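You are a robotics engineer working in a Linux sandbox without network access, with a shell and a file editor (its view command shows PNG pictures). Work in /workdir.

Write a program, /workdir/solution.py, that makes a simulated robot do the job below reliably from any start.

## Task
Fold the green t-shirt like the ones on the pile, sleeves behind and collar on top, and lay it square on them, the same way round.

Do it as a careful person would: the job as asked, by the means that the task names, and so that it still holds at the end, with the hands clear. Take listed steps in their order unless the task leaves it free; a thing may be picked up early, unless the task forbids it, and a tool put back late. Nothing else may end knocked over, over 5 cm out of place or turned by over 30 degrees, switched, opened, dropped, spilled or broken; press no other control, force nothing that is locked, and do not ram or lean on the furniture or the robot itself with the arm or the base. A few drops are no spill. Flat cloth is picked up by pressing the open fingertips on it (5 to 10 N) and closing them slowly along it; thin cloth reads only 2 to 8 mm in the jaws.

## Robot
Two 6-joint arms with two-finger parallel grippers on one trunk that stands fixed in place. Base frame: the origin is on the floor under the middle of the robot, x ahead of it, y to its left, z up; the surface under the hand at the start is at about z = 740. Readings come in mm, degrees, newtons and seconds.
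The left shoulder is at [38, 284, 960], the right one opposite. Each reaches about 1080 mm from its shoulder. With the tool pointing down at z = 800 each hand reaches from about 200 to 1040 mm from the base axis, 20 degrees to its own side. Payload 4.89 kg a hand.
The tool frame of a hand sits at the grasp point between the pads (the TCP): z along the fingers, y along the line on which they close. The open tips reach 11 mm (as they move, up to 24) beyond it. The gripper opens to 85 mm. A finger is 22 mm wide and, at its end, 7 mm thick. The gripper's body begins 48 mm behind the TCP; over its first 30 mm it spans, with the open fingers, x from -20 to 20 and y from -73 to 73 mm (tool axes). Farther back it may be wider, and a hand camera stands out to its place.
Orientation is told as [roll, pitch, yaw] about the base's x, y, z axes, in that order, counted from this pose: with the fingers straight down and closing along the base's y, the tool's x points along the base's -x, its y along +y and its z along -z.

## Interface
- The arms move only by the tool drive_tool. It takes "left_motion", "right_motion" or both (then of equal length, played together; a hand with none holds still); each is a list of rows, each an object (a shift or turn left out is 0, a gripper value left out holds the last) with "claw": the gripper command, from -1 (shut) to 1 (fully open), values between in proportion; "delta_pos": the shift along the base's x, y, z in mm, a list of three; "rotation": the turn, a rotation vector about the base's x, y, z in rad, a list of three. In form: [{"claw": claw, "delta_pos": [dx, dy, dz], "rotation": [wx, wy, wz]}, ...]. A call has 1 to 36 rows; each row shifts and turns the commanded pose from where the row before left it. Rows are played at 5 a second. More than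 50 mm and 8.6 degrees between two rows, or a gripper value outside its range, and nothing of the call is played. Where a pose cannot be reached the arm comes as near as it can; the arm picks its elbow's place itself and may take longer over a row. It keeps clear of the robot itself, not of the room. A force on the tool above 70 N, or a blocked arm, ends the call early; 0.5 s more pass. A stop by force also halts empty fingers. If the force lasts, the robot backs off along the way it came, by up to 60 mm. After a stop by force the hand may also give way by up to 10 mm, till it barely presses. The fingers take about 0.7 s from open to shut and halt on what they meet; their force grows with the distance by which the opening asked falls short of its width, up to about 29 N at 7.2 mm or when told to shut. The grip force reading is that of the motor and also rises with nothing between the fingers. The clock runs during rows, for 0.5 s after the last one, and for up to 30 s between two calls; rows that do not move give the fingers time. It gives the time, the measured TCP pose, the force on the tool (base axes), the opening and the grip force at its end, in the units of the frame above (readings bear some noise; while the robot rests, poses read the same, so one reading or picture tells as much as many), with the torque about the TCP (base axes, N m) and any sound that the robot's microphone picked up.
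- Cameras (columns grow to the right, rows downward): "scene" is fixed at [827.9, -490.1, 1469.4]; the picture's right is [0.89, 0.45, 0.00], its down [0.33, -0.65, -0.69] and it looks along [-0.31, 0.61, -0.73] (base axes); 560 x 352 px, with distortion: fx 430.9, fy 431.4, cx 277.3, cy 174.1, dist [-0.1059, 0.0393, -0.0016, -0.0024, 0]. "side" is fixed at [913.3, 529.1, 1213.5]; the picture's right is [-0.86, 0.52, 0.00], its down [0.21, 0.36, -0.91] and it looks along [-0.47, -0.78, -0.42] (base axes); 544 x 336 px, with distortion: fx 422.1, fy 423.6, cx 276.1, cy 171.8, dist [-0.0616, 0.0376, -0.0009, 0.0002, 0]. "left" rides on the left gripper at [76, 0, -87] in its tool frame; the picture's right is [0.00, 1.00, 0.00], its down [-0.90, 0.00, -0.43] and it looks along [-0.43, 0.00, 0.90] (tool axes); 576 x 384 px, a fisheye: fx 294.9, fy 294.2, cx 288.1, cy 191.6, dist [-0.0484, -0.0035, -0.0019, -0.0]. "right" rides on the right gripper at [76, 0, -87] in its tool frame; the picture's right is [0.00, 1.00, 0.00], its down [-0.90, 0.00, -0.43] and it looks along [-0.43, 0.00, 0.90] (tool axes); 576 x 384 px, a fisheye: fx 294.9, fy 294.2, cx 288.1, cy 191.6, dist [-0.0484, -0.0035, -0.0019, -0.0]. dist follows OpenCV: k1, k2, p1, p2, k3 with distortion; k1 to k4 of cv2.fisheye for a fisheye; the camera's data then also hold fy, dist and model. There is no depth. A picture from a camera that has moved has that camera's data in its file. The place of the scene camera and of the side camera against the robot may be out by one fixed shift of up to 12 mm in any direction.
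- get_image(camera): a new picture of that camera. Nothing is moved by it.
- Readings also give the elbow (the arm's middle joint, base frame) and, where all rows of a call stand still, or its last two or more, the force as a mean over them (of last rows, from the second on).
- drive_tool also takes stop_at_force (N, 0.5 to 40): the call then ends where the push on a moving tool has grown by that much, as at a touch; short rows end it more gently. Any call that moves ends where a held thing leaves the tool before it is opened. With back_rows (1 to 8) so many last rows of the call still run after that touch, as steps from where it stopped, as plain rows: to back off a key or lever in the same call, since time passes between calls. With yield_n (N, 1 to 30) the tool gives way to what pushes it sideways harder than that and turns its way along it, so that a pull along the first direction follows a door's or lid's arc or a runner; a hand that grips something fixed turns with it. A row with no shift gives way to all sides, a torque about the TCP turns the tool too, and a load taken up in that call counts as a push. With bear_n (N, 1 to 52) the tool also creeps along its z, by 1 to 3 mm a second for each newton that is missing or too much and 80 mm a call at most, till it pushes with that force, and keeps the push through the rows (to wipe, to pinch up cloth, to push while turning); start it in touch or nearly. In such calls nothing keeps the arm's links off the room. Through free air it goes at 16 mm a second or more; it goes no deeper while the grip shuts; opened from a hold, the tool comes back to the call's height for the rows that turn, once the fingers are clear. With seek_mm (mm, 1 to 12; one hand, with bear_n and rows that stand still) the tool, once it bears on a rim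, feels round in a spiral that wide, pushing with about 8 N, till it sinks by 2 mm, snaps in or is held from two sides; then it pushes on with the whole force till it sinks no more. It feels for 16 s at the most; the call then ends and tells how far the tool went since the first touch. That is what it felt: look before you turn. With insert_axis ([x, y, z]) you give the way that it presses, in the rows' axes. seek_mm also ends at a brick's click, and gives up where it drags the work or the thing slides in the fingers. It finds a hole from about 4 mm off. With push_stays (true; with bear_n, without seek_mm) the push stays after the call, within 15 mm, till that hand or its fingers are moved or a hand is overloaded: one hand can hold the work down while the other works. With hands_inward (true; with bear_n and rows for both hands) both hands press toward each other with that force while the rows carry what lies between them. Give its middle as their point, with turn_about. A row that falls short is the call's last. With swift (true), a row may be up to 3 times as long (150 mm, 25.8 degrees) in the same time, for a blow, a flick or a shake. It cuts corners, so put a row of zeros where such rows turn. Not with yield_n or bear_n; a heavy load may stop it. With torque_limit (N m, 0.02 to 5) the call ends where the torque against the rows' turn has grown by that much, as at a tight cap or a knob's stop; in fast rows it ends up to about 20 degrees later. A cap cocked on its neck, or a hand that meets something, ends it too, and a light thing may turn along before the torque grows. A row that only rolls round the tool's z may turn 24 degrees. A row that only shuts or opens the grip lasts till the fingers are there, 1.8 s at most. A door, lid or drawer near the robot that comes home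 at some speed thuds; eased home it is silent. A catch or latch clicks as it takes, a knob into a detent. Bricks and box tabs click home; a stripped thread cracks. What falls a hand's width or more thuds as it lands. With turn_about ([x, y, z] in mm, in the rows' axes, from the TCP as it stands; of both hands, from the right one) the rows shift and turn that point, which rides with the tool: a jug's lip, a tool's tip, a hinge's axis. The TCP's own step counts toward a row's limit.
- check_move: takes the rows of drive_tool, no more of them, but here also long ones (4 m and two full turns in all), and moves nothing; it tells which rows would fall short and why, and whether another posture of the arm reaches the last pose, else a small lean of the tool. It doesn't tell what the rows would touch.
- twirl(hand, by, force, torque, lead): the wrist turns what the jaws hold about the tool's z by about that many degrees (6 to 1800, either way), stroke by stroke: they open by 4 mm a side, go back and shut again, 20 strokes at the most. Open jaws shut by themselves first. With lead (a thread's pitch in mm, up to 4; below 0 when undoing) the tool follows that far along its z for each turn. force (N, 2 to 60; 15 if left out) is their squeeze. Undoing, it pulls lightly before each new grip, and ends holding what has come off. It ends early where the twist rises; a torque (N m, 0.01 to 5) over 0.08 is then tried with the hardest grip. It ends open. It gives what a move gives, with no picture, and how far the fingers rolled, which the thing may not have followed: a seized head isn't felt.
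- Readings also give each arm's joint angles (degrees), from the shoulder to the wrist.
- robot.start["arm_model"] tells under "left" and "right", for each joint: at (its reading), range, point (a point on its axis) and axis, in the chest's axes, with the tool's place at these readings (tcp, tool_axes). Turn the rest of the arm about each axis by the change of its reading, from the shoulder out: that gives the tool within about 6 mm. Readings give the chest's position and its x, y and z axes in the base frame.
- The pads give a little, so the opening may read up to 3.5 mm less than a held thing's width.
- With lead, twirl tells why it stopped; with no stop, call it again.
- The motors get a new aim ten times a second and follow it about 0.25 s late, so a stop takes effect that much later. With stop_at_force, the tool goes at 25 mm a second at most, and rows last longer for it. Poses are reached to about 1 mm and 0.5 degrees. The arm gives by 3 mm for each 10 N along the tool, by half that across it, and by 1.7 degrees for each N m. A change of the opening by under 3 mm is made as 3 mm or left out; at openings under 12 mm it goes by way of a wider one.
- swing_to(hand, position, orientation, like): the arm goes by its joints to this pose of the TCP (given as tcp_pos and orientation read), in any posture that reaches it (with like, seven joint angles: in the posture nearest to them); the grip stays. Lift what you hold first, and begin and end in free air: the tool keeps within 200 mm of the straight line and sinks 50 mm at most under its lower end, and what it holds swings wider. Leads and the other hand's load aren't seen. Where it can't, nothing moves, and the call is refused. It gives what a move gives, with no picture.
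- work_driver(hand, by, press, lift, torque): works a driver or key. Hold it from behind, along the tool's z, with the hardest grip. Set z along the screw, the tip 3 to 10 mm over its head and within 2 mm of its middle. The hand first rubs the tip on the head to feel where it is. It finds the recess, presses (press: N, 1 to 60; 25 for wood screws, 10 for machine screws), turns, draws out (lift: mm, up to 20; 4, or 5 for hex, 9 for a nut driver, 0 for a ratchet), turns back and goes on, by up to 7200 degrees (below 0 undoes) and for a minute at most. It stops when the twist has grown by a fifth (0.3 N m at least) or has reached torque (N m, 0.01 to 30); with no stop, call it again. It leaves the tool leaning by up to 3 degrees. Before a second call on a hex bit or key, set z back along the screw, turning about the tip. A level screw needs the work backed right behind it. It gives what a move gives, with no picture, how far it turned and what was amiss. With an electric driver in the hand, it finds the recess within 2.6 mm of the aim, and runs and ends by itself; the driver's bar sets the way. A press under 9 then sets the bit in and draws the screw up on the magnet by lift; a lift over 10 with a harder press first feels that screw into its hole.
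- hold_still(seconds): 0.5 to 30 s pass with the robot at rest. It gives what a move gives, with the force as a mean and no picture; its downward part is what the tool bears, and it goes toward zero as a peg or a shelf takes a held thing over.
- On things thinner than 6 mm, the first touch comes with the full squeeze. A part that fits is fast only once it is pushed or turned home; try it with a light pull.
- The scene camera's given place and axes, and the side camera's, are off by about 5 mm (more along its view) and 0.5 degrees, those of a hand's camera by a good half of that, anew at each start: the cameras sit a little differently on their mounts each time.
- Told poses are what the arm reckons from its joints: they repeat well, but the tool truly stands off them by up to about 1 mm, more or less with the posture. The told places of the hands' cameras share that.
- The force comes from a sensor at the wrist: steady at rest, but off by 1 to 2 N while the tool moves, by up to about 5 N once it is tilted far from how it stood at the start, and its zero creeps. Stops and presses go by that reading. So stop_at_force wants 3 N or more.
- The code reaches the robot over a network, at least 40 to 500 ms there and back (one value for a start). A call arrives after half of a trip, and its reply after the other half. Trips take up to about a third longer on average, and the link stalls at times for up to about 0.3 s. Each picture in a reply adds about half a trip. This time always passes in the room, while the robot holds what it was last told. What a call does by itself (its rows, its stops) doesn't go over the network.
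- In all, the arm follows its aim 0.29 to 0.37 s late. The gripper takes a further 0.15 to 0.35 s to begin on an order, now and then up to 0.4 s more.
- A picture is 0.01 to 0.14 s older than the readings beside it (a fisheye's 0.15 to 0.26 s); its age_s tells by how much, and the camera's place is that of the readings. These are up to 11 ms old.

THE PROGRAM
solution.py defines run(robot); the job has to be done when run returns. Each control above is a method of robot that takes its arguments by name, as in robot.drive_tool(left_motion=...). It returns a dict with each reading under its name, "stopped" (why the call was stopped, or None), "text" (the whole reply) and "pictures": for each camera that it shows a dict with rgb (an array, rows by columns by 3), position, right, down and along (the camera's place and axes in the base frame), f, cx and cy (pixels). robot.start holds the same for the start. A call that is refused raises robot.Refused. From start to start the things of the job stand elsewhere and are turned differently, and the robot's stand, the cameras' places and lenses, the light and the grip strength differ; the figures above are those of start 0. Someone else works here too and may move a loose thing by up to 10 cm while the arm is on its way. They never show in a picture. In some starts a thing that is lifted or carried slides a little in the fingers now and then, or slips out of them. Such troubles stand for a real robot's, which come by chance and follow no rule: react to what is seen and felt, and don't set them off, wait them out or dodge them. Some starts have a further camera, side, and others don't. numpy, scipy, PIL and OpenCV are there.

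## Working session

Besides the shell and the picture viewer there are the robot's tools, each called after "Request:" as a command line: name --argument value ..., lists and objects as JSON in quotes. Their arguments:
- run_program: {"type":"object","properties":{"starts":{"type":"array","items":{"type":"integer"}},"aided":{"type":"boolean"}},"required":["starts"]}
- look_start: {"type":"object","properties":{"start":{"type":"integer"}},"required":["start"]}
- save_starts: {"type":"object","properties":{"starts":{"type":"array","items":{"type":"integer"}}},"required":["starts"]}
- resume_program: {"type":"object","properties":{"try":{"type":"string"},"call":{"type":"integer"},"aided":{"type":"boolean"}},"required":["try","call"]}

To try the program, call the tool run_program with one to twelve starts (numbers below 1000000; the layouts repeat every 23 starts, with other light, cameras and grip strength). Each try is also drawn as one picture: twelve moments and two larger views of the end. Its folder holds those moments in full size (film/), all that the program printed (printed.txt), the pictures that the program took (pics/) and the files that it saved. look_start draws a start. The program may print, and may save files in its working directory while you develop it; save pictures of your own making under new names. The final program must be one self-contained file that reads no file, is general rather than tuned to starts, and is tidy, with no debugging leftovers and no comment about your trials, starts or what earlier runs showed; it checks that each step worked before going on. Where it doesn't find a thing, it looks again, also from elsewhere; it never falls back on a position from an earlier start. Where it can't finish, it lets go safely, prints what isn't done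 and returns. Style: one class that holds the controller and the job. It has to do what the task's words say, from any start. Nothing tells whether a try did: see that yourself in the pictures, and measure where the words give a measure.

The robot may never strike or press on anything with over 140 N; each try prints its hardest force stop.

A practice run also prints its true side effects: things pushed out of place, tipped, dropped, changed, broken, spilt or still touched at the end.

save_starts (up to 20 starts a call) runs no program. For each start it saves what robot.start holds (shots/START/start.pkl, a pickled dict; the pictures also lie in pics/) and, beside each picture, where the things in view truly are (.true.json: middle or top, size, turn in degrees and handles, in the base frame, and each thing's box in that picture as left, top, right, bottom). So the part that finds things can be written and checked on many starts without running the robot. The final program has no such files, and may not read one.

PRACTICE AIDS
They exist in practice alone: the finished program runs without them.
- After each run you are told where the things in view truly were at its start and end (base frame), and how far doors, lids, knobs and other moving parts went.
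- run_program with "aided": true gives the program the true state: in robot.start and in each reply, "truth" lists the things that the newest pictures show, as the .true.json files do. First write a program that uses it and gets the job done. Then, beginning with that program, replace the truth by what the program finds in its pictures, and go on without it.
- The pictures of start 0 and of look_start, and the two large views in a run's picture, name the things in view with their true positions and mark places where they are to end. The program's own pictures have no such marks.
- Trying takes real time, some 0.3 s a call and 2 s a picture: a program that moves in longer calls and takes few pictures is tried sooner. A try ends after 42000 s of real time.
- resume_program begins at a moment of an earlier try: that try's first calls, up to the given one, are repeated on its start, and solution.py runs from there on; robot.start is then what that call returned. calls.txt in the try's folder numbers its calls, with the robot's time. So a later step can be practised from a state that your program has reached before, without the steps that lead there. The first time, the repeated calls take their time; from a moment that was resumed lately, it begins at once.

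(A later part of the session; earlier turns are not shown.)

```bash
cd /workdir; cat core.py
```

```text
"""Unfolds a crumpled t-shirt, folds it like those on the pile and lays it on them.

Lengths are in mm and angles in degrees, in the base frame. A hand pose is
[x, y, z, yaw, lean_x, lean_y]: the place of the shut fingertips, the turn about the
vertical, and how far the hand leans from the vertical toward +x and +y.
"""
import itertools

import cv2
import numpy as np
from scipy import ndimage, optimize
from scipy.spatial.transform import Rotation

TABLE = 740.0
TIP = 24.0
SIDE = {"left": 1.0, "right": -1.0}
HANDS = tuple(SIDE)
CELL = 2.0
GRID_X = np.arange(100.0, 1300.0, CELL)
GRID_Y = np.arange(-900.0, 1000.0, CELL)
GRID = np.stack(np.meshgrid(GRID_X, GRID_Y, indexing="ij"), -1)


class Setback(Exception):
    """A step did not work out."""


def unit(degrees):
    return np.array([np.cos(np.radians(degrees)), np.sin(np.radians(degrees))])


def heading(vector):
    return float(np.degrees(np.arctan2(vector[1], vector[0])))


def wrap(degrees, period=360.0):
    return (degrees + period / 2) % period - period / 2


def claw_for(opening):
    return float(np.clip(opening / 42.6 - 1, -1, 1))


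def place_of(cells):
    """Base x, y of (row, column) cells of the top view."""
    return np.asarray(cells, float) * CELL + [GRID_X[0], GRID_Y[0]]


def sample(image, points):
    """Values of a top view at base x, y points."""
    cells = (np.asarray(points, float) - [GRID_X[0], GRID_Y[0]]) / CELL
    return ndimage.map_coordinates(image, np.moveaxis(cells, -1, 0).reshape(2, -1), order=1,
                                   mode="nearest").reshape(cells.shape[:-1])


def largest(mask):
    count, labels, stats, _ = cv2.connectedComponentsWithStats(mask.astype(np.uint8))
    return labels == 1 + np.argmax(stats[1:, cv2.CC_STAT_AREA]) if count > 1 else mask.astype(bool)


def outline_of(mask):
    """Anticlockwise outline of a blob, with points about 2 mm apart."""
    contours, _ = cv2.findContours(mask.astype(np.uint8), cv2.RETR_EXTERNAL, cv2.CHAIN_APPROX_NONE)
    line = place_of(max(contours, key=len)[:, 0, ::-1])
    if cv2.contourArea(line.astype(np.float32), True) < 0:
        line = line[::-1]
    line = ndimage.gaussian_filter1d(line, 1.0, axis=0, mode="wrap")
    line = np.vstack([line, line[:1]])
    run = np.r_[0, np.cumsum(np.linalg.norm(np.diff(line, axis=0), axis=1))]
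    at = np.arange(0, run[-1], 2.0)
    return np.c_[np.interp(at, run, line[:, 0]), np.interp(at, run, line[:, 1])]


def depth_of(mask):
    """Distance from a blob's outline: positive inside, negative outside."""
    mask = mask.astype(np.uint8)
    inside = cv2.distanceTransform(mask, cv2.DIST_L2, cv2.DIST_MASK_PRECISE)
    outside = cv2.distanceTransform(1 - mask, cv2.DIST_L2, cv2.DIST_MASK_PRECISE)
    return CELL * np.where(mask, inside - 0.5, 0.5 - outside)


def to_base(frame, along, across=0.0):
    """A frame is [x, y, heading]; its first axis points to the collar."""
    return frame[:2] + np.multiply.outer(along, unit(frame[2])) + np.multiply.outer(across, unit(frame[2] + 90))


def to_frame(frame, points):
    return (points - frame[:2]) @ np.c_[unit(frame[2]), unit(frame[2] + 90)]


def pixels_of(picture, points):
    """Where base points show in a hand camera's picture, and their angle off its axis."""
    rays = points - np.asarray(picture["position"])
    x, y, z = (rays @ np.asarray(picture[axis]) for axis in ("right", "down", "along"))
    radius = np.hypot(x, y) + 1e-9
    angle = np.arctan2(radius, z)
    scale = angle * np.polyval([*picture["dist"][3::-1], 1.0], angle ** 2) / radius
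    return picture["cx"] + picture["f"] * x * scale, picture["cy"] + picture["fy"] * y * scale, angle


def free_of_fingers(picture, opening):
    """The part of a hand camera's picture that the gripper leaves free."""
    rows, columns = np.indices(picture["rgb"].shape[:2])
    side = np.abs(columns - picture["cx"]) / picture["f"]
    down = (rows - picture["cy"]) / picture["fy"]
    free = down < 0.115
    if opening > 80:
        free |= down < np.interp(side, [0, 0.18, 0.27, 0.28, 0.42, 0.55, 0.75, 0.9],
                                 [0.53, 0.53, 0.45, 0.115, 0.115, 0.29, 0.33, 0.6])
    return free


def top_view(picture, height):
    """A picture laid out on the level plane at a height: its colours and how far to trust each cell."""
    points = np.dstack([GRID, np.full(GRID.shape[:2], height)])
    column, row, angle = pixels_of(picture, points)
    column, row = column.astype(np.float32), row.astype(np.float32)
    colours = cv2.remap(picture["rgb"], column, row, cv2.INTER_LINEAR).astype(np.float32)
    free = cv2.remap(free_of_fingers(picture, picture["opening"]).astype(np.float32), column, row, cv2.INTER_LINEAR)
    rays = points - np.asarray(picture["position"])
    steep = np.abs(rays[..., 2]) / np.linalg.norm(rays, axis=-1)
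    return colours, ((free > 0.99) & (angle < 1.0)) * steep ** 12


def greenness(colours):
    red, green, blue = np.moveaxis(colours, -1, 0)
    return np.clip(0.5 + 4 * ((green - np.maximum(red, blue)) / (green + red + 20) - 0.035), 0, 1)


def redness(colours):
    red, green, blue = np.moveaxis(colours, -1, 0)
    return np.clip(0.5 + 4 * ((red + blue - 2 * green) / (red + green + 20) - 0.15), 0, 1) * (red > 1.3 * blue)


def blend(pictures, height, measure):
    """A measure of colour in the top view, merged from several pictures, and the cells that were seen."""
    views = [top_view(picture, height) for picture in pictures]
    weight = sum(trust for _, trust in views)
    return sum(measure(colours) * trust for colours, trust in views) / np.maximum(weight, 1e-12), weight > 0


def turn_of(poses):
    poses = np.atleast_2d(poses)
    zero = np.zeros(len(poses))
    return (Rotation.from_rotvec(np.c_[-poses[:, 5], poses[:, 4], zero], degrees=True)
            * Rotation.from_rotvec(np.c_[zero, zero, poses[:, 3]], degrees=True))


def arm_balls(hand, poses):
    """Balls that cover the arm at each pose, their radii, and how far each pose is within reach."""
    poses, side = np.atleast_2d(poses), SIDE[hand]
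    axes = turn_of(poses).as_matrix()
    x, y, z = -axes[:, :, 0], axes[:, :, 1], -axes[:, :, 2]
    shoulder = np.array([60.0, 420.0 * side, 960.0])
    tcp = poses[:, :3] - TIP * z
    wrist = tcp - 242 * z
    offset = wrist - shoulder
    swing = np.arctan2(offset[:, 1], offset[:, 0]) + side * np.arcsin(
        np.minimum(134 / np.hypot(offset[:, 0], offset[:, 1]), 1))
    ahead = np.c_[np.cos(swing), np.sin(swing), 0 * swing]
    outward = side * np.c_[-np.sin(swing), np.cos(swing), 0 * swing]
    link = side * np.cross(z, outward)
    link /= np.linalg.norm(link, axis=1, keepdims=True)
    knuckle = wrist - 100 * link
    cuff = knuckle + 127 * outward
    run, rise = ((knuckle - shoulder) * ahead).sum(1), knuckle[:, 2] - shoulder[2]
    stretch = np.hypot(run, rise)
    raised = np.arctan2(rise, run) + np.arccos(np.clip((425 ** 2 + stretch ** 2 - 392 ** 2) / (850 * stretch), -1, 1))
    elbow = shoulder + 425 * (np.cos(raised)[:, None] * ahead + np.outer(np.sin(raised), [0, 0, 1]))
    roll = np.degrees(np.arctan2((link * y).sum(1), -(link * x).sum(1)))
    balls = [(elbow, 65), (elbow - 135 * outward, 65)]
    balls += [(elbow + (cuff - elbow) * part, 45) for part in (0.2, 0.4, 0.6, 0.8, 1.0)]
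    balls += [((cuff + knuckle) / 2, 45), (knuckle - 15 * link, 50), ((knuckle + wrist) / 2, 45),
              (wrist - 20 * z, 47), (wrist + 40 * z, 45), (wrist + 100 * z, 42), (wrist + 155 * z, 40),
              (tcp - 50 * z + 45 * y, 26), (tcp - 50 * z - 45 * y, 26), (tcp, 24), (tcp + 84 * x - 103 * z, 33)]
    slack = np.minimum.reduce([802 - stretch, run - 150, 3 * (165 - np.abs(roll))])
    return (np.stack([centre for centre, _ in balls], 1).astype(np.float32),
            np.array([radius for _, radius in balls], np.float32), slack)


def room_between(left, right, radii):
    """Least distance between two sets of arm balls, broadcast over their leading axes."""
    apart = np.linalg.norm(left[..., :, None, :] - right[..., None, :, :], axis=-1)
    return (apart - radii[:, None] - radii[None, :]).min((-2, -1))


class ShirtFolder:
    """The controller and the job."""

    OPENING = 34.0
    PRESS = 7.0
    ROOM = 25.0
    # Half the flat shirt's outline without sleeves, from the middle of the hem, in body widths.
    BODY = np.array([[0, 0], [0, 0.5], [0.78, 0.5], [1.215, 0.44], [1.36, 0.175], [1.31, 0.09], [1.305, 0]])

    def __init__(self, robot):
        self.robot = robot
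        self.state = robot.start
        self.near, self.far, self.left_edge = 200.0, 880.0, 300.0
        self.pile = self.pile_size = self.pile_top = None
        self.pictures = []

    def note(self, text, **shown):
        print(f"{self.state['t']:.0f} s: {text}")

    # ---- Motion

    def pose(self, hand):
        turn = Rotation.from_euler("xyz", self.state[f"{hand}_orientation"], degrees=True)
        up = turn.apply([0, 0, 1.0])
        lean = up[:2] * np.degrees(np.arccos(min(up[2], 1.0))) / max(np.hypot(*up[:2]), 1e-9)
        yaw = (turn_of([0, 0, 0, 0, *lean]).inv() * turn).as_rotvec(degrees=True)[0, 2]
        return np.r_[np.array(self.state[f"{hand}_tcp_pos"]) - TIP * up, yaw, lean]

    def holds(self, hand):
        return 0.7 < self.state[f"{hand}_finger_gap"] < 28

    def drive(self, rows, **options):
        for first in range(0, len(next(iter(rows.values()))), 36):
            self.state = self.robot.drive_tool(
                **{f"{hand}_motion": motion[first:first + 36] for hand, motion in rows.items()}, **options)
            if self.state["stopped"]:
                return False
        return True

    def move(self, tracks, openings=None, step=48.0, rest=0, **options):
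        """Takes each hand through its poses, all in step. Openings, one a pose, are reached on the way."""
        last = {hand: self.pose(hand) for hand in tracks}
        last_opening = {hand: self.state[f"{hand}_finger_gap"] for hand in tracks}
        rows = {hand: [] for hand in tracks}
        for index, goals in enumerate(zip(*tracks.values())):
            goals = dict(zip(tracks, np.array(goals, float)))
            turns = {hand: np.linalg.norm(goal[3:] - last[hand][3:]) for hand, goal in goals.items()}
            count = int(np.ceil(max(max((np.linalg.norm(goal[:3] - last[hand][:3]) + 0.42 * turns[hand]) / step,
                                        turns[hand] / 8.2, 1e-3) for hand, goal in goals.items())))
            for hand, goal in goals.items():
                poses = np.linspace(last[hand], goal, count + 1)
                turn = turn_of(poses)
                shifts = np.diff(poses[:, :3] + turn.apply([0, 0, TIP]), axis=0)
                for number, (shift, rotation) in enumerate(zip(shifts, (turn[1:] * turn[:-1].inv()).as_rotvec())):
                    rows[hand].append({"delta_pos": shift.tolist(), "rotation": rotation.tolist()})
                    if openings is not None and openings[index] is not None:
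                        rows[hand][-1]["claw"] = claw_for(
                            np.interp(number + 1, [0, count], [last_opening[hand], openings[index]]))
                last[hand] = goal
                if openings is not None and openings[index] is not None:
                    last_opening[hand] = openings[index]
        for motion in rows.values():
            motion += [{"delta_pos": [0, 0, 0]}] * rest
        if not self.drive(rows, **options):
            if "stop_at_force" in options:
                return False
            raise Setback(f"a move ended early ({self.state['stopped']})")
        if any(np.linalg.norm(self.pose(hand)[:3] - last[hand][:3]) > 20 for hand in tracks):
            raise Setback("a hand did not get where it was sent")
        return True

    def usable(self, hand, poses):
        """Arm balls at these poses, and which poses are in reach and clear of the wall and the table."""
        balls, radii, slack = arm_balls(hand, poses)
        wall = self.far - np.where(balls[:, :, 2] + radii > TABLE + 170, 75, 15)
        clear = (balls[:, :, 0] + radii < wall).all(1) & (balls[:, -1, 2] - radii[-1] > TABLE + 10)
        return balls, radii, clear & (slack > 0)

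    def lean_for(self, aims, former=None, pinching=False):
        """Leans the hands as little off their aims as reach and each other demand. Gives cost and poses."""
        found = {}
        for hand, aim in aims.items():
            if pinching:
                leans = np.outer([0, 10, -10, 20, -20, 30, -30], unit(aim[3]))
            else:
                leans = np.array([[0, 0]] + [size * unit(way) for size in (10, 20, 32, 45) for way in range(0, 360, 45)])
            poses = np.tile(np.array(aim, float), (len(leans), 1))
            poses[:, 4:] += leans
            balls, radii, good = self.usable(hand, poses)
            if not good.any():
                return np.inf, None
            cost = np.linalg.norm(leans, axis=1)
            if former is not None:
                cost = cost + 0.4 * np.linalg.norm(poses[:, 4:] - former[hand][4:], axis=1)
            found[hand] = poses[good], balls[good], cost[good]
        for hand in HANDS:
            if hand not in found:
                balls, radii, _ = arm_balls(hand, self.pose(hand))
                found[hand] = self.pose(hand)[None], balls, np.zeros(1)
        room = room_between(found["left"][1][:, None], found["right"][1][None], radii)
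        cost = np.where(room > self.ROOM, found["left"][2][:, None] + found["right"][2][None], np.inf)
        best = np.unravel_index(np.argmin(cost), cost.shape)
        return cost[best], {hand: found[hand][0][i] for hand, i in zip(HANDS, best) if hand in aims}

    def fit_tracks(self, tracks, former=None, pinching=0):
        """Leans for whole tracks, of which so many first poses are pinches. Gives the worst cost and the tracks."""
        worst, fitted = 0.0, {hand: [] for hand in tracks}
        for index, aims in enumerate(zip(*tracks.values())):
            cost, former = self.lean_for(dict(zip(tracks, aims)), former, index < pinching)
            if not np.isfinite(cost):
                return np.inf, None
            worst = max(worst, cost)
            for hand in tracks:
                fitted[hand].append(former[hand])
        return worst, fitted

    def carry(self, tracks, **options):
        """Moves hands that hold the cloth, leaning them as needed, and checks that they still hold it."""
        _, fitted = self.fit_tracks(tracks, {hand: self.pose(hand) for hand in tracks})
        if fitted is None:
            raise Setback("the way is out of reach")
        self.move(fitted, **options)
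        if not all(self.holds(hand) for hand in tracks):
            raise Setback("the cloth slipped out")

    def parked(self, hand):
        return np.array([430.0, 430.0 * SIDE[hand] - 150 * (hand == "left"), 1100.0, 0, 0, 0])

    def travel(self, goals, opening=None):
        """Takes empty hands to poses above the table by a way on which the arms do not meet."""
        here = {hand: self.pose(hand) for hand in HANDS}
< truncated lines 318-430 >
...and in HANDS}, 85.2)
        self.pictures = [self.snap(hand) for hand in HANDS]
        self.find_table()
        self.note(f"table from x {self.near:.0f} to {self.far:.0f}, up to y {self.left_edge:.0f}")
        pile = largest(blend(self.pictures, TABLE + 30, redness)[0] > 0.5)
        if pile.sum() * CELL ** 2 < 5e3:
            raise Setback("the pile is not in view")
        self.find_pile(self.look_at_pile(GRID[pile].mean(0)))

    def work_y(self):
        """The y of the line along which the shirt is spread, between the pile and the table's end."""
        corners = to_base(self.pile, *(np.array([[1, 1, -1, -1], [1, -1, 1, -1]]) * self.pile_size[:, None] / 2))
        return float(min(max(corners[:, 1].max() + 275, 0), self.left_edge - 255))

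    def fit_shirt(self, mask, headings=range(0, 360, 30)):
        """Frame (at the middle of the hem) and width of the flat shirt that fits a blob best, and the misfit."""
        half = np.vstack([np.linspace(a, b, 2 + int(30 * np.linalg.norm(b - a))) for a, b in zip(self.BODY, self.BODY[1:])])
        shape = np.vstack([half, half * [1, -1]])
        sleeved = (shape[:, 0] > 0.68) & (np.abs(shape[:, 1]) > 0.4)
        depth, centre = depth_of(mask), GRID[mask].mean(0)

        def misfit(guess):
            off = sample(depth, to_base(guess, *(shape * guess[3]).T))
            return np.where(sleeved, np.minimum(off + 10, 0), off)

        width = np.sqrt(mask.sum() * CELL ** 2 / 1.45)
        fits = [optimize.least_squares(misfit, [*(centre - 0.7 * width * unit(way)), way, width], loss="soft_l1",
                                       f_scale=3.0, diff_step=None, max_nfev=30) for way in headings]
        best = min(fits, key=lambda fit: fit.cost)
        return np.r_[best.x[:2], wrap(best.x[2])], best.x[3], np.abs(best.fun)

    # ---- Gripping

    def plan_grips(self, grips, hands=HANDS):
        """Shares grips out among the hands. A grip is (closing heading, track of [x, y, z, lean_x, lean_y])
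        and begins at the pinch. Gives each hand's poses, or None."""
        options = []
        for order in itertools.permutations(hands, len(grips)):
            choices = []
            for hand, (closing, track) in zip(order, grips):
                yaws = [(abs(off) * 0.6, yaw) for off in (0, -20, 20, -40, 40)
                        for yaw in wrap(closing + off - 90, 180) + np.array([-180, 0, 180]) if abs(yaw) < 135]
                tracks = [(cost + 0.02 * abs(yaw + 60 * SIDE[hand]), np.insert(np.array(track, float), 3, yaw, axis=1))
                          for cost, yaw in yaws]
                choices.append([(cost, hand, poses) for cost, poses in tracks])
            options += [(sum(cost for cost, _, _ in pick), {hand: poses for _, hand, poses in pick})
                        for pick in itertools.product(*choices)]
        best = np.inf, None
        for cost, tracks in sorted(options, key=lambda option: option[0]):
            if cost >= best[0]:
                break
            extra, fitted = self.fit_tracks(tracks, pinching=1)
            if cost + extra < best[0]:
                best = cost + extra, fitted
        return best[1]

    def drift_at(self, hand, mask, place, height):
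        """How far the cloth round a place lies off its blob, as a hovering hand's camera sees it."""
        green, seen = blend([self.snap(hand)], height, greenness)
        points = GRID[seen & (np.linalg.norm(GRID - place, axis=-1) < 55)]
        if len(points) < 300:
            return np.zeros(2)
        now, then = sample(green, points) > 0.5, cv2.GaussianBlur(mask.astype(np.float32), (0, 0), 0.8)
        shifts = np.array(list(itertools.product(np.arange(-14, 15, 2.0), repeat=2)))
        errors = np.array([np.abs(sample(then, points - shift) - now).mean() for shift in shifts])
        best = np.argmin(errors + 6e-4 * np.linalg.norm(shifts, axis=1))
        self.note(f"{hand} drift {shifts[best]} error {errors[best]:.2f}")
        if errors[best] > 0.2:
            raise Setback("the cloth is not where it was seen")
        return shifts[best]

    def pinch(self, poses, mask, inward, opening=None):
        """Pinches the cloth at each hand's pose. The finger on the inward side keeps its place on the cloth."""
        opening = opening or self.OPENING
        self.travel({hand: pose + [0, 0, 85, 0, 0, 0] for hand, pose in poses.items()}, opening)
        drifts = {hand: self.drift_at(hand, mask, pose[:2], pose[2] + 3) for hand, pose in poses.items()}
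        self.move({hand: [pose + [*drifts[hand], 6, 0, 0, 0]] for hand, pose in poses.items()}, step=30)
        rows = {}
        for hand, pose in poses.items():
            closing = unit(pose[3] + 90)
            slide = closing * (closing @ inward[hand]) * opening / 2 / 6
            rows[hand] = [{"delta_pos": [0, 0, -0.1]}] * 3 + [
                {"claw": claw_for(gap), "delta_pos": [*slide, 0.2]} for gap in np.linspace(opening, 0, 7)[1:]]
            rows[hand] += [{"delta_pos": [0, 0, 0.1]}] * 2
        self.drive(rows, bear_n=self.PRESS)
        self.note("pinched " + ", ".join(f"{self.state[hand + '_finger_gap']} mm at {self.pose(hand).round()}" for hand in poses))
        if not all(self.holds(hand) for hand in poses):
            raise Setback("a pinch came up empty")

    def let_go(self, hands, sweep=None):
        """Opens a little and lifts the hands. With a sweep, the rear finger first strokes the cloth's end down."""
        poses = {hand: self.pose(hand) for hand in hands}
        self.drive({hand: [{"claw": claw_for(22)}] for hand in hands})
        shift = np.zeros(2) if sweep is None else sweep
        self.move({hand: [pose + [*shift, 0, 0, 0, 0], pose + [*shift, 30, 0, 0, 0], pose + [*shift, 90, 0, 0, 0]]
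                   for hand, pose in poses.items()}, step=30)

    # ---- Unfolding

    def grab_middle(self, mask):
        """Takes the heap by its middle, lets it hang and draws it out on the table."""
        depth = depth_of(mask)
        middle = GRID[mask].mean(0)
        if sample(depth, middle) < 25:
            middle = place_of(np.unravel_index(np.argmax(depth), depth.shape))
        hand = "left" if self.work_y() > 200 and middle[1] > 100 else "right"
        other = "right" if hand == "left" else "left"
        start_yaw, end_yaw = self.heap_yaws()
        _, poses = self.lean_for({hand: [*middle, TABLE + 28, start_yaw, 0, 0], other: self.parked(other) + [0, 150 * (other == "left"), 0, 0, 0, 0]})
        if poses is None:
            raise Setback("the shirt is out of reach")
        self.travel({hand: poses[hand] + [0, 0, 100, 0, 0, 0], other: poses[other]}, 51)
        self.move({hand: [poses[hand]]}, step=35)
        self.drive({hand: [{"claw": -1}]})
        self.note(f"grabbed {self.state[hand + '_finger_gap']}")
        x, y = max(self.near + 110, 380), self.work_y()
        self.carry({hand: [[*middle, TABLE + 200, start_yaw, 0, 0], [x, y, TABLE + 400, end_yaw, 0, 0]]}, rest=2)
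        self.carry({hand: [[x + dx, y, TABLE + dz, end_yaw, 0, 0] for dx, dz in ((0, 290), (80, 170), (190, 80), (310, 30))]})
        self.let_go([hand])
        return np.array([x + 170, y])

    def heap_yaws(self):
        return 0.0, 0.0

    def tension(self):
        line = self.pose("left")[:3] - self.pose("right")[:3]
        pull = np.array(self.state["right_wrist_force"]) - np.array(self.state["left_wrist_force"])
        return float(pull @ line / np.linalg.norm(line) / 2)

    def spread(self, mask, corners):
        """Lifts the shirt by two corners, (place, inward direction), draws it taut and lays it face down."""
        line = corners[0][0] - corners[1][0]
        grips = [(heading(line) + 90, [[*place, TABLE, 0, 0], [*place, TABLE + 150, 0, 0]]) for place, _ in corners]
        plan = self.plan_grips(grips)
        if plan is None:
            raise Setback("the corners are out of reach")
        self.pinch({hand: track[0] for hand, track in plan.items()}, mask, {hand: np.zeros(2) for hand in HANDS})
        y, x = self.work_y(), max(self.near + 25, min(400, self.far - 570))
        yaws = {hand: 90.0 * np.sign(plan[hand][0][3] + 1e-6) for hand in HANDS}

        def both(x, z, span):
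            return {hand: [x, y + SIDE[hand] * span / 2, TABLE + z, yaws[hand], 0, 0] for hand in HANDS}

        def along(stops):
            return {hand: [stop[hand] for stop in stops] for hand in HANDS}

        span = max(np.linalg.norm(line), 190)
        self.carry(along([{hand: plan[hand][1] for hand in HANDS}, both(x + 80, 470, span)]), rest=2)
        slack = self.tension()
        while span < 520:
            span += 30 if span < 220 else 12
            self.carry(along([both(x + 80, 470, span)]), rest=2)
            self.note(f"span {span:.0f} tension {self.tension() - slack:.2f} slack {slack:.2f}")
            if self.tension() - slack > 1.2:
                break
        span -= 6
        curve = [(0, 440), (0, 405), (60, 320), (170, 190), (290, 80), (380, 30), (425, 12)]
        self.carry(along([both(x + dx, z, span) for dx, z in curve]), step=42)
        shown = self.print_area([self.snap(hand) for hand in HANDS])
        self.note(f"print {shown:.0f}")
        centre = x + 215
        if shown > 500:
            x = min(x + 470, self.far - 190)
            self.carry(along([both(x - 60, 200, span), both(x - 30, 460, span)]
                             + [both(x - dx, z, span) for dx, z in curve]), step=42)
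            centre = x - 215
        self.let_go(HANDS)
        return np.array([centre, y])

    # ---- Folding

    def turn_over(self, mask, places, way, line, lean, drop, sweep, opening=None):
        """Pinches places and lays them over a line (a point on it), in the direction of a unit vector."""
        opening = opening or self.OPENING
        grips = []
        for place in places:
            held = place + way * opening / 2
            arm = (line - held) @ way
            track = [[*place, TABLE, 0, 0]]
            for part, rise in ((0.25, 0.45), (0.8, 0.8), (1.3, 0.65), (1.75, 0.3)):
                track.append([*(held + way * arm * part), TABLE + max(rise * arm, 4) + drop * part / 2, *(way * lean * part / 2)])
            track.append([*(held + way * (2 * arm - self.BULGE)), TABLE + drop, *(way * lean)])
            grips.append((heading(way), track))
        plan = self.plan_grips(grips)
        if plan is None and len(places) > 1:
            for place in places:
                self.turn_over(mask, [place], way, line, lean, drop, sweep, opening)
            return
        if plan is None:
            raise Setback("the fold is out of reach")
        self.pinch({hand: track[0] for hand, track in plan.items()}, mask, {hand: way for hand in plan}, opening)
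        self.move({hand: track[1:] for hand, track in plan.items()}, step=32, rest=1)
        if not all(self.holds(hand) for hand in plan):
            raise Setback("the cloth slipped out")
        self.before_release(plan)
        self.let_go(list(plan), way * sweep)

    def before_release(self, plan):
        pass

    BULGE, INSET, LEAN, SWEEP, DROP, NARROW = 8.0, 14.0, 20.0, 40.0, 12.0, 0.0

    def inside(self, mask, place, depth):
        """The point nearest to a place that lies so deep in a blob."""
        points = GRID[depth_of(mask) >= depth]
        return points[np.argmin(np.linalg.norm(points - place, axis=1))]

    def fold_side(self, mask, frame, width, side):
        line = to_frame(frame, outline_of(mask))
        hem = line[(line[:, 0] > 20) & (line[:, 0] < 45) & (line[:, 1] * side > 0)]
        sleeve = line[line[:, 0] > 0.75 * width]
        reach = (sleeve[:, 1] * side).max()
        outer = sleeve[sleeve[:, 1] * side > reach - 25].mean(0)
        places = [to_base(frame, 28.0, np.median(hem[:, 1]) - side * self.INSET),
                  self.inside(mask, to_base(frame, outer[0], outer[1] - side * 8), 16)]
        half = self.pile_size[1] / 2 - self.NARROW
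        self.turn_over(mask, places, -side * unit(frame[2] + 90), to_base(frame, 0.0, side * half),
                       self.LEAN, self.DROP, self.SWEEP)

    def fold_half(self, mask, frame, collar_over=True):
        line = to_frame(frame, outline_of(mask))
        hem, top = np.median(line[(np.abs(line[:, 1]) < 60) & (line[:, 0] < 100), 0]), line[:, 0].max()
        crease = to_base(frame, (hem + top - 28) / 2)
        places = []
        for side in (1, -1):
            end = line[line[:, 0] > top - 110] if collar_over else line[line[:, 0] < hem + 60]
            across = side * (np.percentile(side * end[:, 1], 90) - 22)
            edge = end[np.abs(end[:, 1] - across) < 6, 0]
            places.append(to_base(frame, edge.max() - 24 if collar_over else edge.min() + 14, across))
        self.turn_over(mask, places, unit(frame[2]) * (-1 if collar_over else 1), crease, 25.0, 24.0, 25.0,
                       40 if collar_over else None)

    def lay_on_pile(self, mask, frame, size, by_collar):
        """Carries the folded shirt by the middle of one end. Its frame is at its middle."""
        end = 1 if by_collar else -1
        inset = 34 if by_collar else 12
        opening = 44.0
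        place = to_base(frame, end * (size[0] / 2 - inset))
        lead = end * unit(self.pile[2])
        turn = wrap(self.pile[2] - frame[2] + 180 * self.flip)
        target = to_base(self.pile, end * (self.pile_size[0] / 2 - inset - opening / 2 + 2))
        length = size[0] - inset - opening / 2
        top = self.pile_top
        curve = [(length + 25, length + 30), (length + 15, length - 10), (0.7 * length, 0.6 * length),
                 (0.35 * length, 0.3 * length), (15, 28), (0, 16)]
        best = np.inf, None
        self.travel({"left": self.parked("left") + [0, 200, 0, 0, 0, 0]})
        for yaw, extra in itertools.product(wrap(frame[2] + 90, 180) + np.array([-180, 0, 180]), (-360, 0, 360)):
            if abs(turn + extra) > 215 or abs(yaw) > 150 or abs(yaw + turn + extra) > 150:
                continue
            back = -end * unit(frame[2])
            track = [[*place, TABLE, yaw, 0, 0], [*(place + back * 50), TABLE + 100, yaw, 0, 0],
                     [*(place + back * 140), top + length + 30, yaw, 0, 0]]
            track += [[*(target - lead * behind), top + above, yaw + turn + extra, 0, 0] for behind, above in curve]
            cost, fitted = self.fit_tracks({"right": track}, pinching=1)
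            cost += 0.02 * abs(yaw - 90)
            if cost < best[0]:
                best = cost, fitted["right"]
        if best[1] is None:
            raise Setback("the pile is out of reach")
        self.pinch({"right": best[1][0]}, mask, {"right": -end * unit(frame[2])}, opening)
        self.move({"right": best[1][1:3]}, step=32, rest=1)
        self.before_release({})
        self.move({"right": best[1][3:4]}, step=40, rest=1)
        self.before_release({})
        self.move({"right": best[1][4:]}, step=28, rest=1)
        self.before_release({})
        self.let_go(["right"], lead * 20)
```

```bash
cd /workdir; cat dev.py var.py mock.py
```

```text
import time, json, traceback
class Dev(ShirtFolder):
    def __init__(s, robot):
        super().__init__(robot); s.t0=time.time(); s.k=0; s.truth={t['name']:t for t in robot.start.get('truth',[])}
    def note(s,text,mask=None,**kw):
        print(f"[{s.state['t']:.0f}s w{time.time()-s.t0:.0f}] {text}",flush=True)
    def snap(s,hand):
        r=s.robot.get_image(camera=hand)
        for t in r.get('truth',[]) or []: s.truth[t['name']]=t
        return {**r['pictures'][hand],'opening':s.state[f'{hand}_finger_gap']}
    def extra(s,*cams):
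        for c in cams:
            if c in s.robot.start['pictures']: s.robot.get_image(camera=c)
    def before_release(s,plan):
        s.note('gaps %s %s'%(s.state['left_finger_gap'],s.state['right_finger_gap']))
        s.extra('scene','side',*plan)
    def dump(s,tag,mask,pts=(),h=TABLE+3,pictures=None):
        pictures=pictures or s.pictures
        views=[top_view(p,h) for p in pictures];w=sum(t for _,t in views)
        im=(sum(c*t[...,None] for c,t in views)/np.maximum(w,1e-12)[...,None]).astype('u1')
        s.k+=1;g=s.truth.get('green t-shirt',{})
        np.savez_compressed(f'v{s.k:02d}_{tag}.npz',im=im,mask=mask,pts=np.array(pts),truth=json.dumps(s.truth),table=[s.near,s.far,s.left_edge],pile=np.r_[s.pile,s.pile_size,s.pile_top])
        s.note(f"view {s.k} {tag} area {mask.sum()*4/1e3:.0f} T {g.get('own_corners')} neck {g.get('neck')} top {g.get('top_z')} open {g.get('lies_open')}")
    def heap_yaws(s): return s.yaws
    def job(s):
        s.survey()
        s.note('true pile %s'%s.truth['folded red t-shirt'])
        key=tuple(int(round(v)) for v in s.truth['folded red t-shirt']['centre'][:2])
        v=min(VAR,key=lambda v:abs(v['pile'][0]-key[0])+abs(v['pile'][1]-key[1]));s.note(str(v));s.__dict__.update({k:x for k,x in v.items() if k!='pile'})
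        c=GRID[s.cloth(TABLE+25)].mean(0)
        s.look(c,330);mask=s.cloth(TABLE+25);s.dump('heap',mask,h=TABLE+25)
        c=s.grab_middle(mask)
        for attempt in range(3):
            s.look(c,380);mask=s.cloth(TABLE+6);s.dump('drawn',mask)
            oc=np.array(s.truth['green t-shirt']['own_corners'])[:2,:2];d=sample(depth_of(mask),oc)
            s.note(f'hem depth {d} apart {np.linalg.norm(oc[0]-oc[1]):.0f}')
            P=[s.inside(mask,p,13) for p in oc]
            if d.max()<14 and np.linalg.norm(P[0]-P[1])>125: break
            i=int(np.argmin(d));out=oc[i]-oc[1-i];out/=np.linalg.norm(out);r=oc[i]-GRID[mask].mean(0);out=out+.5*r/np.linalg.norm(r);out/=np.linalg.norm(out)
            e=P[i]+out*150;e[0]=max(e[0],s.near+30)
            s.travel({h:s.parked(h) for h in HANDS})
            plan=s.plan_grips([(heading(out),[[*P[i],TABLE,0,0],[*(P[i]+out*30),TABLE+60,0,0],[*e,TABLE+15,0,0]])])
            s.pinch({h:t[0] for h,t in plan.items()},mask,{h:np.zeros(2) for h in plan});s.move({h:t[1:] for h,t in plan.items()});s.let_go(list(plan))
        else: return
        c=s.spread(mask,[(p,None) for p in P])
        s.look(c);mask=s.cloth();frame,width,mis=s.fit_shirt(mask);s.dump('flat',mask,[frame[:2],to_base(frame,1.305*width)])
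        s.note(f'fit {frame.round()} width {width:.0f} misfit {mis.mean():.1f} {mis.max():.1f} print {s.print_area():.0f}')
        if mis.mean()>9: return
        for side in (1,-1):
            s.fold_side(mask,frame,width,side)
            s.look(to_base(frame,210.),400);mask=s.cloth(TABLE+6);s.dump('side',mask,[to_base(frame,a,b) for a in(0.,400.) for b in(-94.,94.)])
        s.fold_half(mask,frame,s.F2)
        c=to_base(frame,100. if s.F2 else 310.)
        s.look(c,300,140);mask=s.cloth(TABLE+10);s.dump('packet',mask)
        line=to_frame(frame,outline_of(mask));lo,hi=np.percentile(line,[.5,99.5],axis=0)
        pf=np.r_[to_base(frame,*((lo+hi)/2)),frame[2]+180*s.F2];s.note(f'packet {pf.round()} {(hi-lo).round()}')
        if not s.F2:
            pass
        s.lay_on_pile2(mask,pf,hi-lo)
        pics=s.look_at_pile(s.pile[:2]);mask=s.cloth(s.pile_top+8,pics);s.dump('done',mask,[to_base(s.pile,a*114.,b*94.) for a in(-1,1) for b in(-1,1)],s.pile_top+8,pics)
        s.extra('scene','side')
    def lay_on_pile2(s,mask,pf,size):
        if s.F2: return s.lay_on_pile(mask,pf,size,s.by_collar)
        s.flip=True
        return s.lay_on_pile(mask,pf,size,True)
    flip=False
def run(robot):
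    d=Dev(robot)
    try: d.job()
    except Exception: 
        traceback.print_exc();print(d.state['text'])

VAR=[{'pile': [620.0, -420.0], 'yaws': (0, 0), 'F2': True, 'by_collar': False, 'LEAN': 20, 'SWEEP': 40, 'NARROW': 0, 'OPENING': 34, 'INSET': 14, 'DROP': 12}, {'pile': [582.0, -309.0], 'yaws': (0, 90), 'F2': True, 'by_collar': True, 'LEAN': 45, 'SWEEP': 20, 'NARROW': 0, 'OPENING': 34, 'INSET': 14, 'DROP': 18}, {'pile': [490.0, -348.0], 'yaws': (0, -90), 'F2': False, 'by_collar': False, 'LEAN': 0, 'SWEEP': 45, 'NARROW': 0, 'OPENING': 26, 'INSET': 14, 'DROP': 10}, {'pile': [775.0, -289.0], 'yaws': (-80, 100), 'F2': True, 'by_collar': False, 'LEAN': 45, 'SWEEP': 40, 'NARROW': 0, 'OPENING': 26, 'INSET': 14, 'DROP': 18}, {'pile': [642.0, -418.0], 'yaws': (0, 0), 'F2': True, 'by_collar': True, 'LEAN': 20, 'SWEEP': 0, 'NARROW': 0, 'OPENING': 34, 'INSET': 10, 'DROP': 12}, {'pile': [373.0, -338.0], 'yaws': (0, 90), 'F2': False, 'by_collar': False, 'LEAN': 35, 'SWEEP': 30, 'NARROW': 0, 'OPENING': 34, 'INSET': 10, 'DROP': 15}, {'pile': [721.0, -354.0], 'yaws': (0, -90), 'F2': True, 'by_collar': False, 'LEAN': 20, 'SWEEP': 40, 'NARROW': 8, 'OPENING': 26, 'INSET': 10, 'DROP': 12}, {'pile': [473.0, -546.0], 'yaws': (-80, 100), 'F2': True, 'by_collar': True, 'LEAN': 45, 'SWEEP': 20, 'NARROW': 8, 'OPENING': 26, 'INSET': 10, 'DROP': 18}, {'pile': [613.0, -367.0], 'yaws': (0, 0), 'F2': False, 'by_collar': False, 'LEAN': 0, 'SWEEP': 45, 'NARROW': 8, 'OPENING': 34, 'INSET': 18, 'DROP': 10}, {'pile': [494.0, -376.0], 'yaws': (0, 90), 'F2': True, 'by_collar': False, 'LEAN': 45, 'SWEEP': 40, 'NARROW': 8, 'OPENING': 34, 'INSET': 18, 'DROP': 18}, {'pile': [730.0, -425.0], 'yaws': (0, -90), 'F2': True, 'by_collar': True, 'LEAN': 20, 'SWEEP': 0, 'NARROW': 8, 'OPENING': 26, 'INSET': 18, 'DROP':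 12}, {'pile': [547.0, -320.0], 'yaws': (-80, 100), 'F2': False, 'by_collar': False, 'LEAN': 35, 'SWEEP': 30, 'NARROW': 8, 'OPENING': 26, 'INSET': 18, 'DROP': 15}]
import sys,json,pickle,os,time,importlib.util,numpy as np,cv2
from scipy.spatial.transform import Rotation as Rot
spec=importlib.util.spec_from_file_location('sol','/workdir/solution.py');S=importlib.util.module_from_spec(spec);spec.loader.exec_module(S)
ST=json.load(open('/workdir/tmp/stands.json'))
HALF=np.array([(0,0),(0,154),(240,154),(228,200),(320,245),(375,135),(420,54),(403,28),(402,0)],float)
def full(h): return np.vstack([h,(h*[1,-1])[::-1]])
class Refused(Exception): pass
class Mock:
    Refused=Refused
    def __init__(s,n,flip=False):
        s.S=ST[str(n)];s.start=pickle.load(open(f'/workdir/shots/{n}/start.pkl','rb'));s.st={k:v for k,v in s.start.items() if k!='pictures'}
        s.p={h:np.array(s.st[h+'_tcp_pos']) for h in S.HANDS};s.R={h:Rot.identity() for h in S.HANDS};s.gap={h:85.2 for h in S.HANDS}
        s.t=0;s.stage=0;s.c=np.array(s.S['heap']);a=np.linspace(0,6.28,20);s.poly=s.c+np.c_[np.cos(a),np.sin(a)]*105;s.hem=[s.c,s.c]
        s.start['truth']=s.truth();s.flip=flip;s.minroom=999;s.minslack=999;s.calls=0
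        cam=s.start['pictures']['left'];r,c=np.indices((384,576));u=(c-cam['cx'])/cam['f'];v=(r-cam['cy'])/cam['fy'];d=np.hypot(u,v)+1e-9;t=d.copy()
        for _ in range(8): t=d/np.polyval([*cam['dist'][3::-1],1],t*t)
        t=np.minimum(t,1.5);s.rays=np.dstack([u/d*np.sin(t),v/d*np.sin(t),np.cos(t)]);s.cam=cam;s.white=False;s.cz=742
    def truth(s):
        return [dict(name='folded red t-shirt',centre=[*s.S['pile'],771]),dict(name='green t-shirt',own_corners=[[*s.hem[0],741],[*s.hem[1],741],[0,0,0],[0,0,0]])]
    def reply(s):
        o=dict(t=s.t,stopped=None,text='',pictures={},truth=s.truth())
        d=np.linalg.norm(s.p['left']-s.p['right']);T=max(0,d-272)*.2*(s.gap['left']<5 and s.gap['right']<5 and s.stage==1)
        for h in S.HANDS:
            o[h+'_tcp_pos']=s.p[h].round(1).tolist();o[h+'_orientation']=s.R[h].as_euler('xyz',degrees=True).round(1).tolist();o[h+'_finger_gap']=s.gap[h]
            o[h+'_wrist_force']=[0,-S.SIDE[h]*T,0];o[h+'_grasp_force']=0
        return o
    def pose(s,h):
        f=S.ShirtFolder.__new__(S.ShirtFolder);f.state=s.reply();return S.ShirtFolder.pose(f,h)
    def drive_tool(s,left_motion=None,right_motion=None,**kw):
        M={h:m for h,m in(('left',left_motion),('right',right_motion)) if m};n={len(m) for m in M.values()};assert len(n)==1;n=n.pop();assert 1<=n<=36
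        json.dumps([M,kw]);s.calls+=1;rel=[]
        for i in range(n):
            for h,m in M.items():
                dp=np.array(m[i].get('delta_pos',[0,0,0]),float);dr=np.array(m[i].get('rotation',[0,0,0]),float)
                assert np.linalg.norm(dp)<=50 and np.degrees(np.linalg.norm(dr))<=8.6,(dp,dr)
                s.p[h]=s.p[h]+dp;s.R[h]=Rot.from_rotvec(dr)*s.R[h]
                if 'claw' in m[i]:
                    g=(m[i]['claw']+1)*42.6;assert -1<=m[i]['claw']<=1
                    if s.gap[h]<5 and g>10 and 'bear_n' not in kw: rel.append(h)
                    s.gap[h]=max(g,3)
            (a,r,sa),(b,_,sb)=[S.arm_balls(h,s.pose(h)) for h in S.HANDS];room=S.room_between(a,b,r)[0]
            if room<5 and room<s.minroom-3: print('   !! room',round(room),s.pose('left').round(),s.pose('right').round())
            if min(sa,sb)<-14 and min(sa,sb)<s.minslack-5: print('   !! slack',sa,sb,s.pose('left').round(),s.pose('right').round())
            s.minroom=min(s.minroom,room);s.minslack=min(s.minslack,sa[0],sb[0])
        s.t+=n*.2+.8
        if s.stage==1 and len(M)==2 and s.gap['left']<5 and s.gap['right']<5 and s.p['left'][2]<800 and 'bear_n' not in kw and not rel:
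            m=(s.pose('left')+s.pose('right'))[:2]/2;s.lays=getattr(s,'lays',0)+1;th=0 if s.lays>1 else 180
            s.f=np.r_[m-15*S.unit(th),th];s.poly=S.to_base(s.f,*full(HALF).T);s.white=s.flip and s.lays==1
        if rel: s.released(rel)
        return s.reply()
    def released(s,hs):
        p=s.pose(hs[0])[:2]
        if s.stage==0:
            s.poly=p+np.array([(20,30),(-150,110),(-290,85),(-270,0),(-290,-85),(-150,-110),(20,-30)]);s.hem=[p+(-290,85),p+(-290,-85)];s.stage=1
        elif s.stage==1: s.stage=2
        elif s.stage in(2,3):
            s.part=getattr(s,'part',0)+len(hs)
            if s.part>=2:
                s.part=0;q=S.to_frame(s.f,s.poly);k=np.sign(S.to_frame(s.f,p)[1]) if len(hs)==2 and 0 else (1 if s.stage==2 else -1)
                q[:,1]=k*np.minimum(k*q[:,1],94);s.poly=S.to_base(s.f,*q.T);s.stage+=1
        elif s.stage==4:
            s.part+=len(hs)
            if s.part<2: return
            q=S.to_frame(s.f,s.poly)
            if S.to_frame(s.f,p)[0]<200: q=q[q[:,0]>100];q=np.vstack([[(200,94)],q,[(200,-94)]]);q[:,0]=396-q[:,0]
            else: q[:,0]=np.maximum(q[:,0],196)
            s.poly=S.to_base(s.f,*q.T);s.stage=5
        elif s.stage==5:
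            s.poly=S.to_base(np.r_[s.S['pile'],s.S['yaw']],*full(np.array([(-113,0),(-113,93),(90,93),(114,54),(97,28),(96,0.)])).T);s.cz=790;s.stage=6
    def get_image(s,camera):
        s.t+=.4;o=s.reply()
        if camera not in S.HANDS: return o
        A=s.R[camera].as_matrix()@np.diag([-1,1,-1]);pos=s.p[camera]+A@[76,0,-87];ax=[A@v for v in([0,1,0],[-.9026,0,-.4305],[-.4305,0,.9026])]
        d=s.rays@np.array(ax);im=np.full((384,576,3),60,'u1')
        def paint(poly,z,col):
            k=np.where(d[...,2]<-.01,(z-pos[2])/np.minimum(d[...,2],-.01),1e5);P=pos[:2]+d[...,:2]*k[...,None]
            m=np.zeros((1400,2400),'u1');cv2.fillPoly(m,[np.round(np.c_[poly[:,1]+1200,poly[:,0]]).astype('i4')],255)
            im[cv2.remap(m,(P[...,1]+1200).astype('f4'),P[...,0].astype('f4'),cv2.INTER_LINEAR)>127]=col
        n,l=s.S['near'],s.S['left'];paint(np.array([(n,l),(n+700,l),(n+700,-1190),(n,-1190)]),740,(220,170,110))
        paint(S.to_base(np.r_[s.S['pile'],s.S['yaw']],*full(np.array([(-114,0),(-114,94),(90,94),(114,54),(97,28),(96,0.)])).T),778,(190,70,65))
        paint(s.poly,s.cz,(70,150,90))
        if s.white: paint(S.to_base(s.f,*full(np.array([(210,0),(210,25),(260,25),(260,0.)])).T),742,(240,240,240))
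        o['pictures']={camera:{**s.cam,'rgb':im,'position':pos,'right':ax[0],'down':ax[1],'along':ax[2]}};return o
if __name__=='__main__':
    os.makedirs('/workdir/tmp/mock',exist_ok=True);os.chdir('/workdir/tmp/mock')
    for a in sys.argv[1:]:
        print('=====',a);m=Mock(int(a.rstrip('f')),a.endswith('f'));t=time.time();S.run(m);print('RESULT',a,'stage',m.stage,'t',round(m.t),'calls',m.calls,'room',round(m.minroom),'slack',round(m.minslack),'cpu',round(time.time()-t))
```

```bash
cd /workdir; sed -n 312,434p core.py
```

```text
    def parked(self, hand):
        return np.array([430.0, 430.0 * SIDE[hand] - 150 * (hand == "left"), 1100.0, 0, 0, 0])

    def travel(self, goals, opening=None):
        """Takes empty hands to poses above the table by a way on which the arms do not meet."""
        here = {hand: self.pose(hand) for hand in HANDS}
        goals = {**here, **goals}
        raised = {hand: np.r_[pose[:2], max(pose[2], TABLE + 90), pose[3:]] for hand, pose in here.items()}
        aside = {hand: self.parked(hand) for hand in HANDS}
        routes = [[]]
        for one, other in (HANDS, HANDS[::-1]):
            routes.append([{one: goals[one], other: raised[other]}])
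            routes.append([{one: aside[one], other: raised[other]}, {one: aside[one], other: goals[other]}])
        routes.append([aside])
        best = None
        for route in routes:
            stops = [raised, *route, goals]
            poses = {hand: np.vstack([np.linspace(a[hand], b[hand], 16) for a, b in zip(stops, stops[1:])])
                     for hand in HANDS}
            (left, radii, left_slack), (right, _, right_slack) = (arm_balls(hand, poses[hand]) for hand in HANDS)
            room = min(room_between(left, right, radii).min(), 30 + left_slack.min(), 30 + right_slack.min(), 18)
            if best is None or room > best[0]:
                best = room, stops
        stops = [stop for stop in best[1] if any(np.abs(stop[hand] - here[hand]).max() > 1 for hand in HANDS)]
        if stops:
            self.move({hand: [stop[hand] for stop in stops] for hand in HANDS}, [opening] * len(stops), rest=1)

    # ---- Seeing

    def snap(self, hand):
        reply = self.robot.get_image(camera=hand)
        return {**reply["pictures"][hand], "opening": self.state[f"{hand}_finger_gap"]}

    def look(self, centre, height=430.0, apart=160.0):
        """Brings both cameras above a place and takes their pictures."""
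        x = min(centre[0] - 0.12 * height, self.far - 170)
        for drawn_in in range(0, 400, 40):
            aims = {hand: [x - drawn_in * (hand == "left" and centre[1] < -200),
                           centre[1] + apart * SIDE[hand] - drawn_in * np.sign(centre[1]), TABLE + height, 0, 0, 0]
                    for hand in HANDS}
            cost, poses = self.lean_for(aims)
            if cost <= 32:
                break
        self.travel(poses, 85.2)
        self.pictures = [self.snap(hand) for hand in HANDS]

    def cloth(self, height=TABLE + 3, pictures=None):
        """The shirt's blob in the top view, print included."""
        green, _ = blend(pictures or self.pictures, height, greenness)
        on_table = (GRID[..., 0] > self.near - 120) & (GRID[..., 0] < self.far)
        return ndimage.binary_fill_holes(largest((cv2.GaussianBlur(green, (0, 0), 0.7) > 0.5) & on_table))

    def print_area(self, pictures=None):
        """How much white print shows amid the green, in square mm."""
        pictures = pictures or self.pictures
        white, _ = blend(pictures, TABLE + 3, lambda c: (c[..., 2] > 0.8 * c[..., 0]) & (c[..., 0] > 0.9 * c[..., 1])
                         & (c[..., 1] > 90))
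        return float(((white > 0.5) & (depth_of(self.cloth(pictures=pictures)) > 8)).sum() * CELL ** 2)

    def find_table(self):
        wood, seen = blend(self.pictures, TABLE, lambda c: np.maximum(
            (c[..., 0] - c[..., 2] > 0.14 * (c[..., 0] + c[..., 2])) & (c[..., 0] > 60), c[..., 1] > 240))
        top = largest(cv2.morphologyEx((wood > 0.5).astype(np.uint8), cv2.MORPH_OPEN, np.ones((9, 9))))
        if top.sum() * CELL ** 2 < 2e5:
            raise Setback("the table is not in view")
        columns = np.flatnonzero(top.sum(0) * CELL > 250)
        self.near = float(np.percentile(GRID_X[top[:, columns].argmax(0)], 30))
        rows = np.flatnonzero((GRID_X > self.near + 20) & (GRID_X < self.near + 300))
        self.left_edge = float(np.median(GRID_Y[-1 - top[rows, ::-1].argmax(1)]))
        self.far = float(max(np.percentile(GRID_X[-1 - top[::-1, columns].argmax(0)], 90), self.near + 600))

    def box_of(self, mask):
        """Middle and heading of a blob's long axis, and its length and width."""
        centre, size, angle = cv2.minAreaRect(outline_of(mask).astype(np.float32))
        frame = np.array([*centre, angle + 90 * (size[1] > size[0])])
        for _ in range(2):
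            line = to_frame(frame, outline_of(mask))
            edges = [line[(np.abs(line[:, 0]) < 0.33 * max(size)) & (line[:, 1] * side > 0)] for side in (1, -1)]
            slope, offset = np.mean([np.polyfit(*edge.T, 1) for edge in edges], axis=0)
            ends = line[:, 0].min(), line[:, 0].max()
            frame = np.r_[to_base(frame, np.mean(ends), offset), frame[2] + np.degrees(np.arctan(slope))]
        return frame, np.array([ends[1] - ends[0], np.median(edges[0][:, 1]) - np.median(edges[1][:, 1]) + CELL])

    def find_pile(self, pictures):
        """Place, size and height of the pile's top shirt, from two pictures."""
        def top_shirt(views, height):
            return ndimage.binary_fill_holes(largest(blend(views, height, redness)[0] > 0.5))

        heights = np.array([TABLE + 20, TABLE + 60])
        masks = [[top_shirt([picture], height) for picture in pictures] for height in heights]
        if not all(2e4 < mask.sum() * CELL ** 2 < 8e4 for pair in masks for mask in pair):
            raise Setback("the pile is not in view")
        low, high = (GRID[a].mean(0) - GRID[b].mean(0) for a, b in masks)
        self.pile_top = float(np.interp(low @ (low - high) / ((low - high) @ (low - high)), [-1, 2], [TABLE - 20, TABLE + 100]))
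        mask = top_shirt(pictures, self.pile_top - 4)
        self.pile, self.pile_size = self.box_of(mask)
        line = to_frame(self.pile, outline_of(mask))
        notch = [self.pile_size[0] / 2 - np.median(end * line[(np.abs(line[:, 1]) < 20) & (end * line[:, 0] > 0), 0])
                 for end in (1, -1)]
        self.pile[2] = wrap(self.pile[2] + 180 * (notch[1] > notch[0]))
        self.note(f"pile at {self.pile.round()}, {self.pile_size.round()} mm, top {self.pile_top:.0f}", mask=mask)

    def look_at_pile(self, centre):
        pictures = []
        here = self.pose("right")[:2]
        ends = sorted((np.array([min(centre[0] - 40, self.far - 170), centre[1] + shift]) for shift in (90, -90)),
                      key=lambda end: np.linalg.norm(end - here))
        for end in ends:
            _, poses = self.lean_for({"right": [*end, TABLE + 290, 0, 0, 0], "left": self.parked("left") + [0, 200 * (centre[1] > -250), 0, 0, 0, 0]})
            if poses is None:
                raise Setback("the pile is out of reach")
            self.travel(poses, 85.2)
            pictures.append(self.snap("right"))
        return pictures

    def survey(self):
        """Finds the table's edges, the pile and the free place to work in."""
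        middle = (self.pose("left")[1] + self.pose("right")[1]) / 2
        self.travel({hand: np.array([480, middle + 250 * SIDE[hand], TABLE + 400, 0, 10, 0]) for hand in HANDS}, 85.2)
        self.pictures = [self.snap(hand) for hand in HANDS]
        self.find_table()
        self.note(f"table from x {self.near:.0f} to {self.far:.0f}, up to y {self.left_edge:.0f}")
        pile = largest(blend(self.pictures, TABLE + 30, redness)[0] > 0.5)
```

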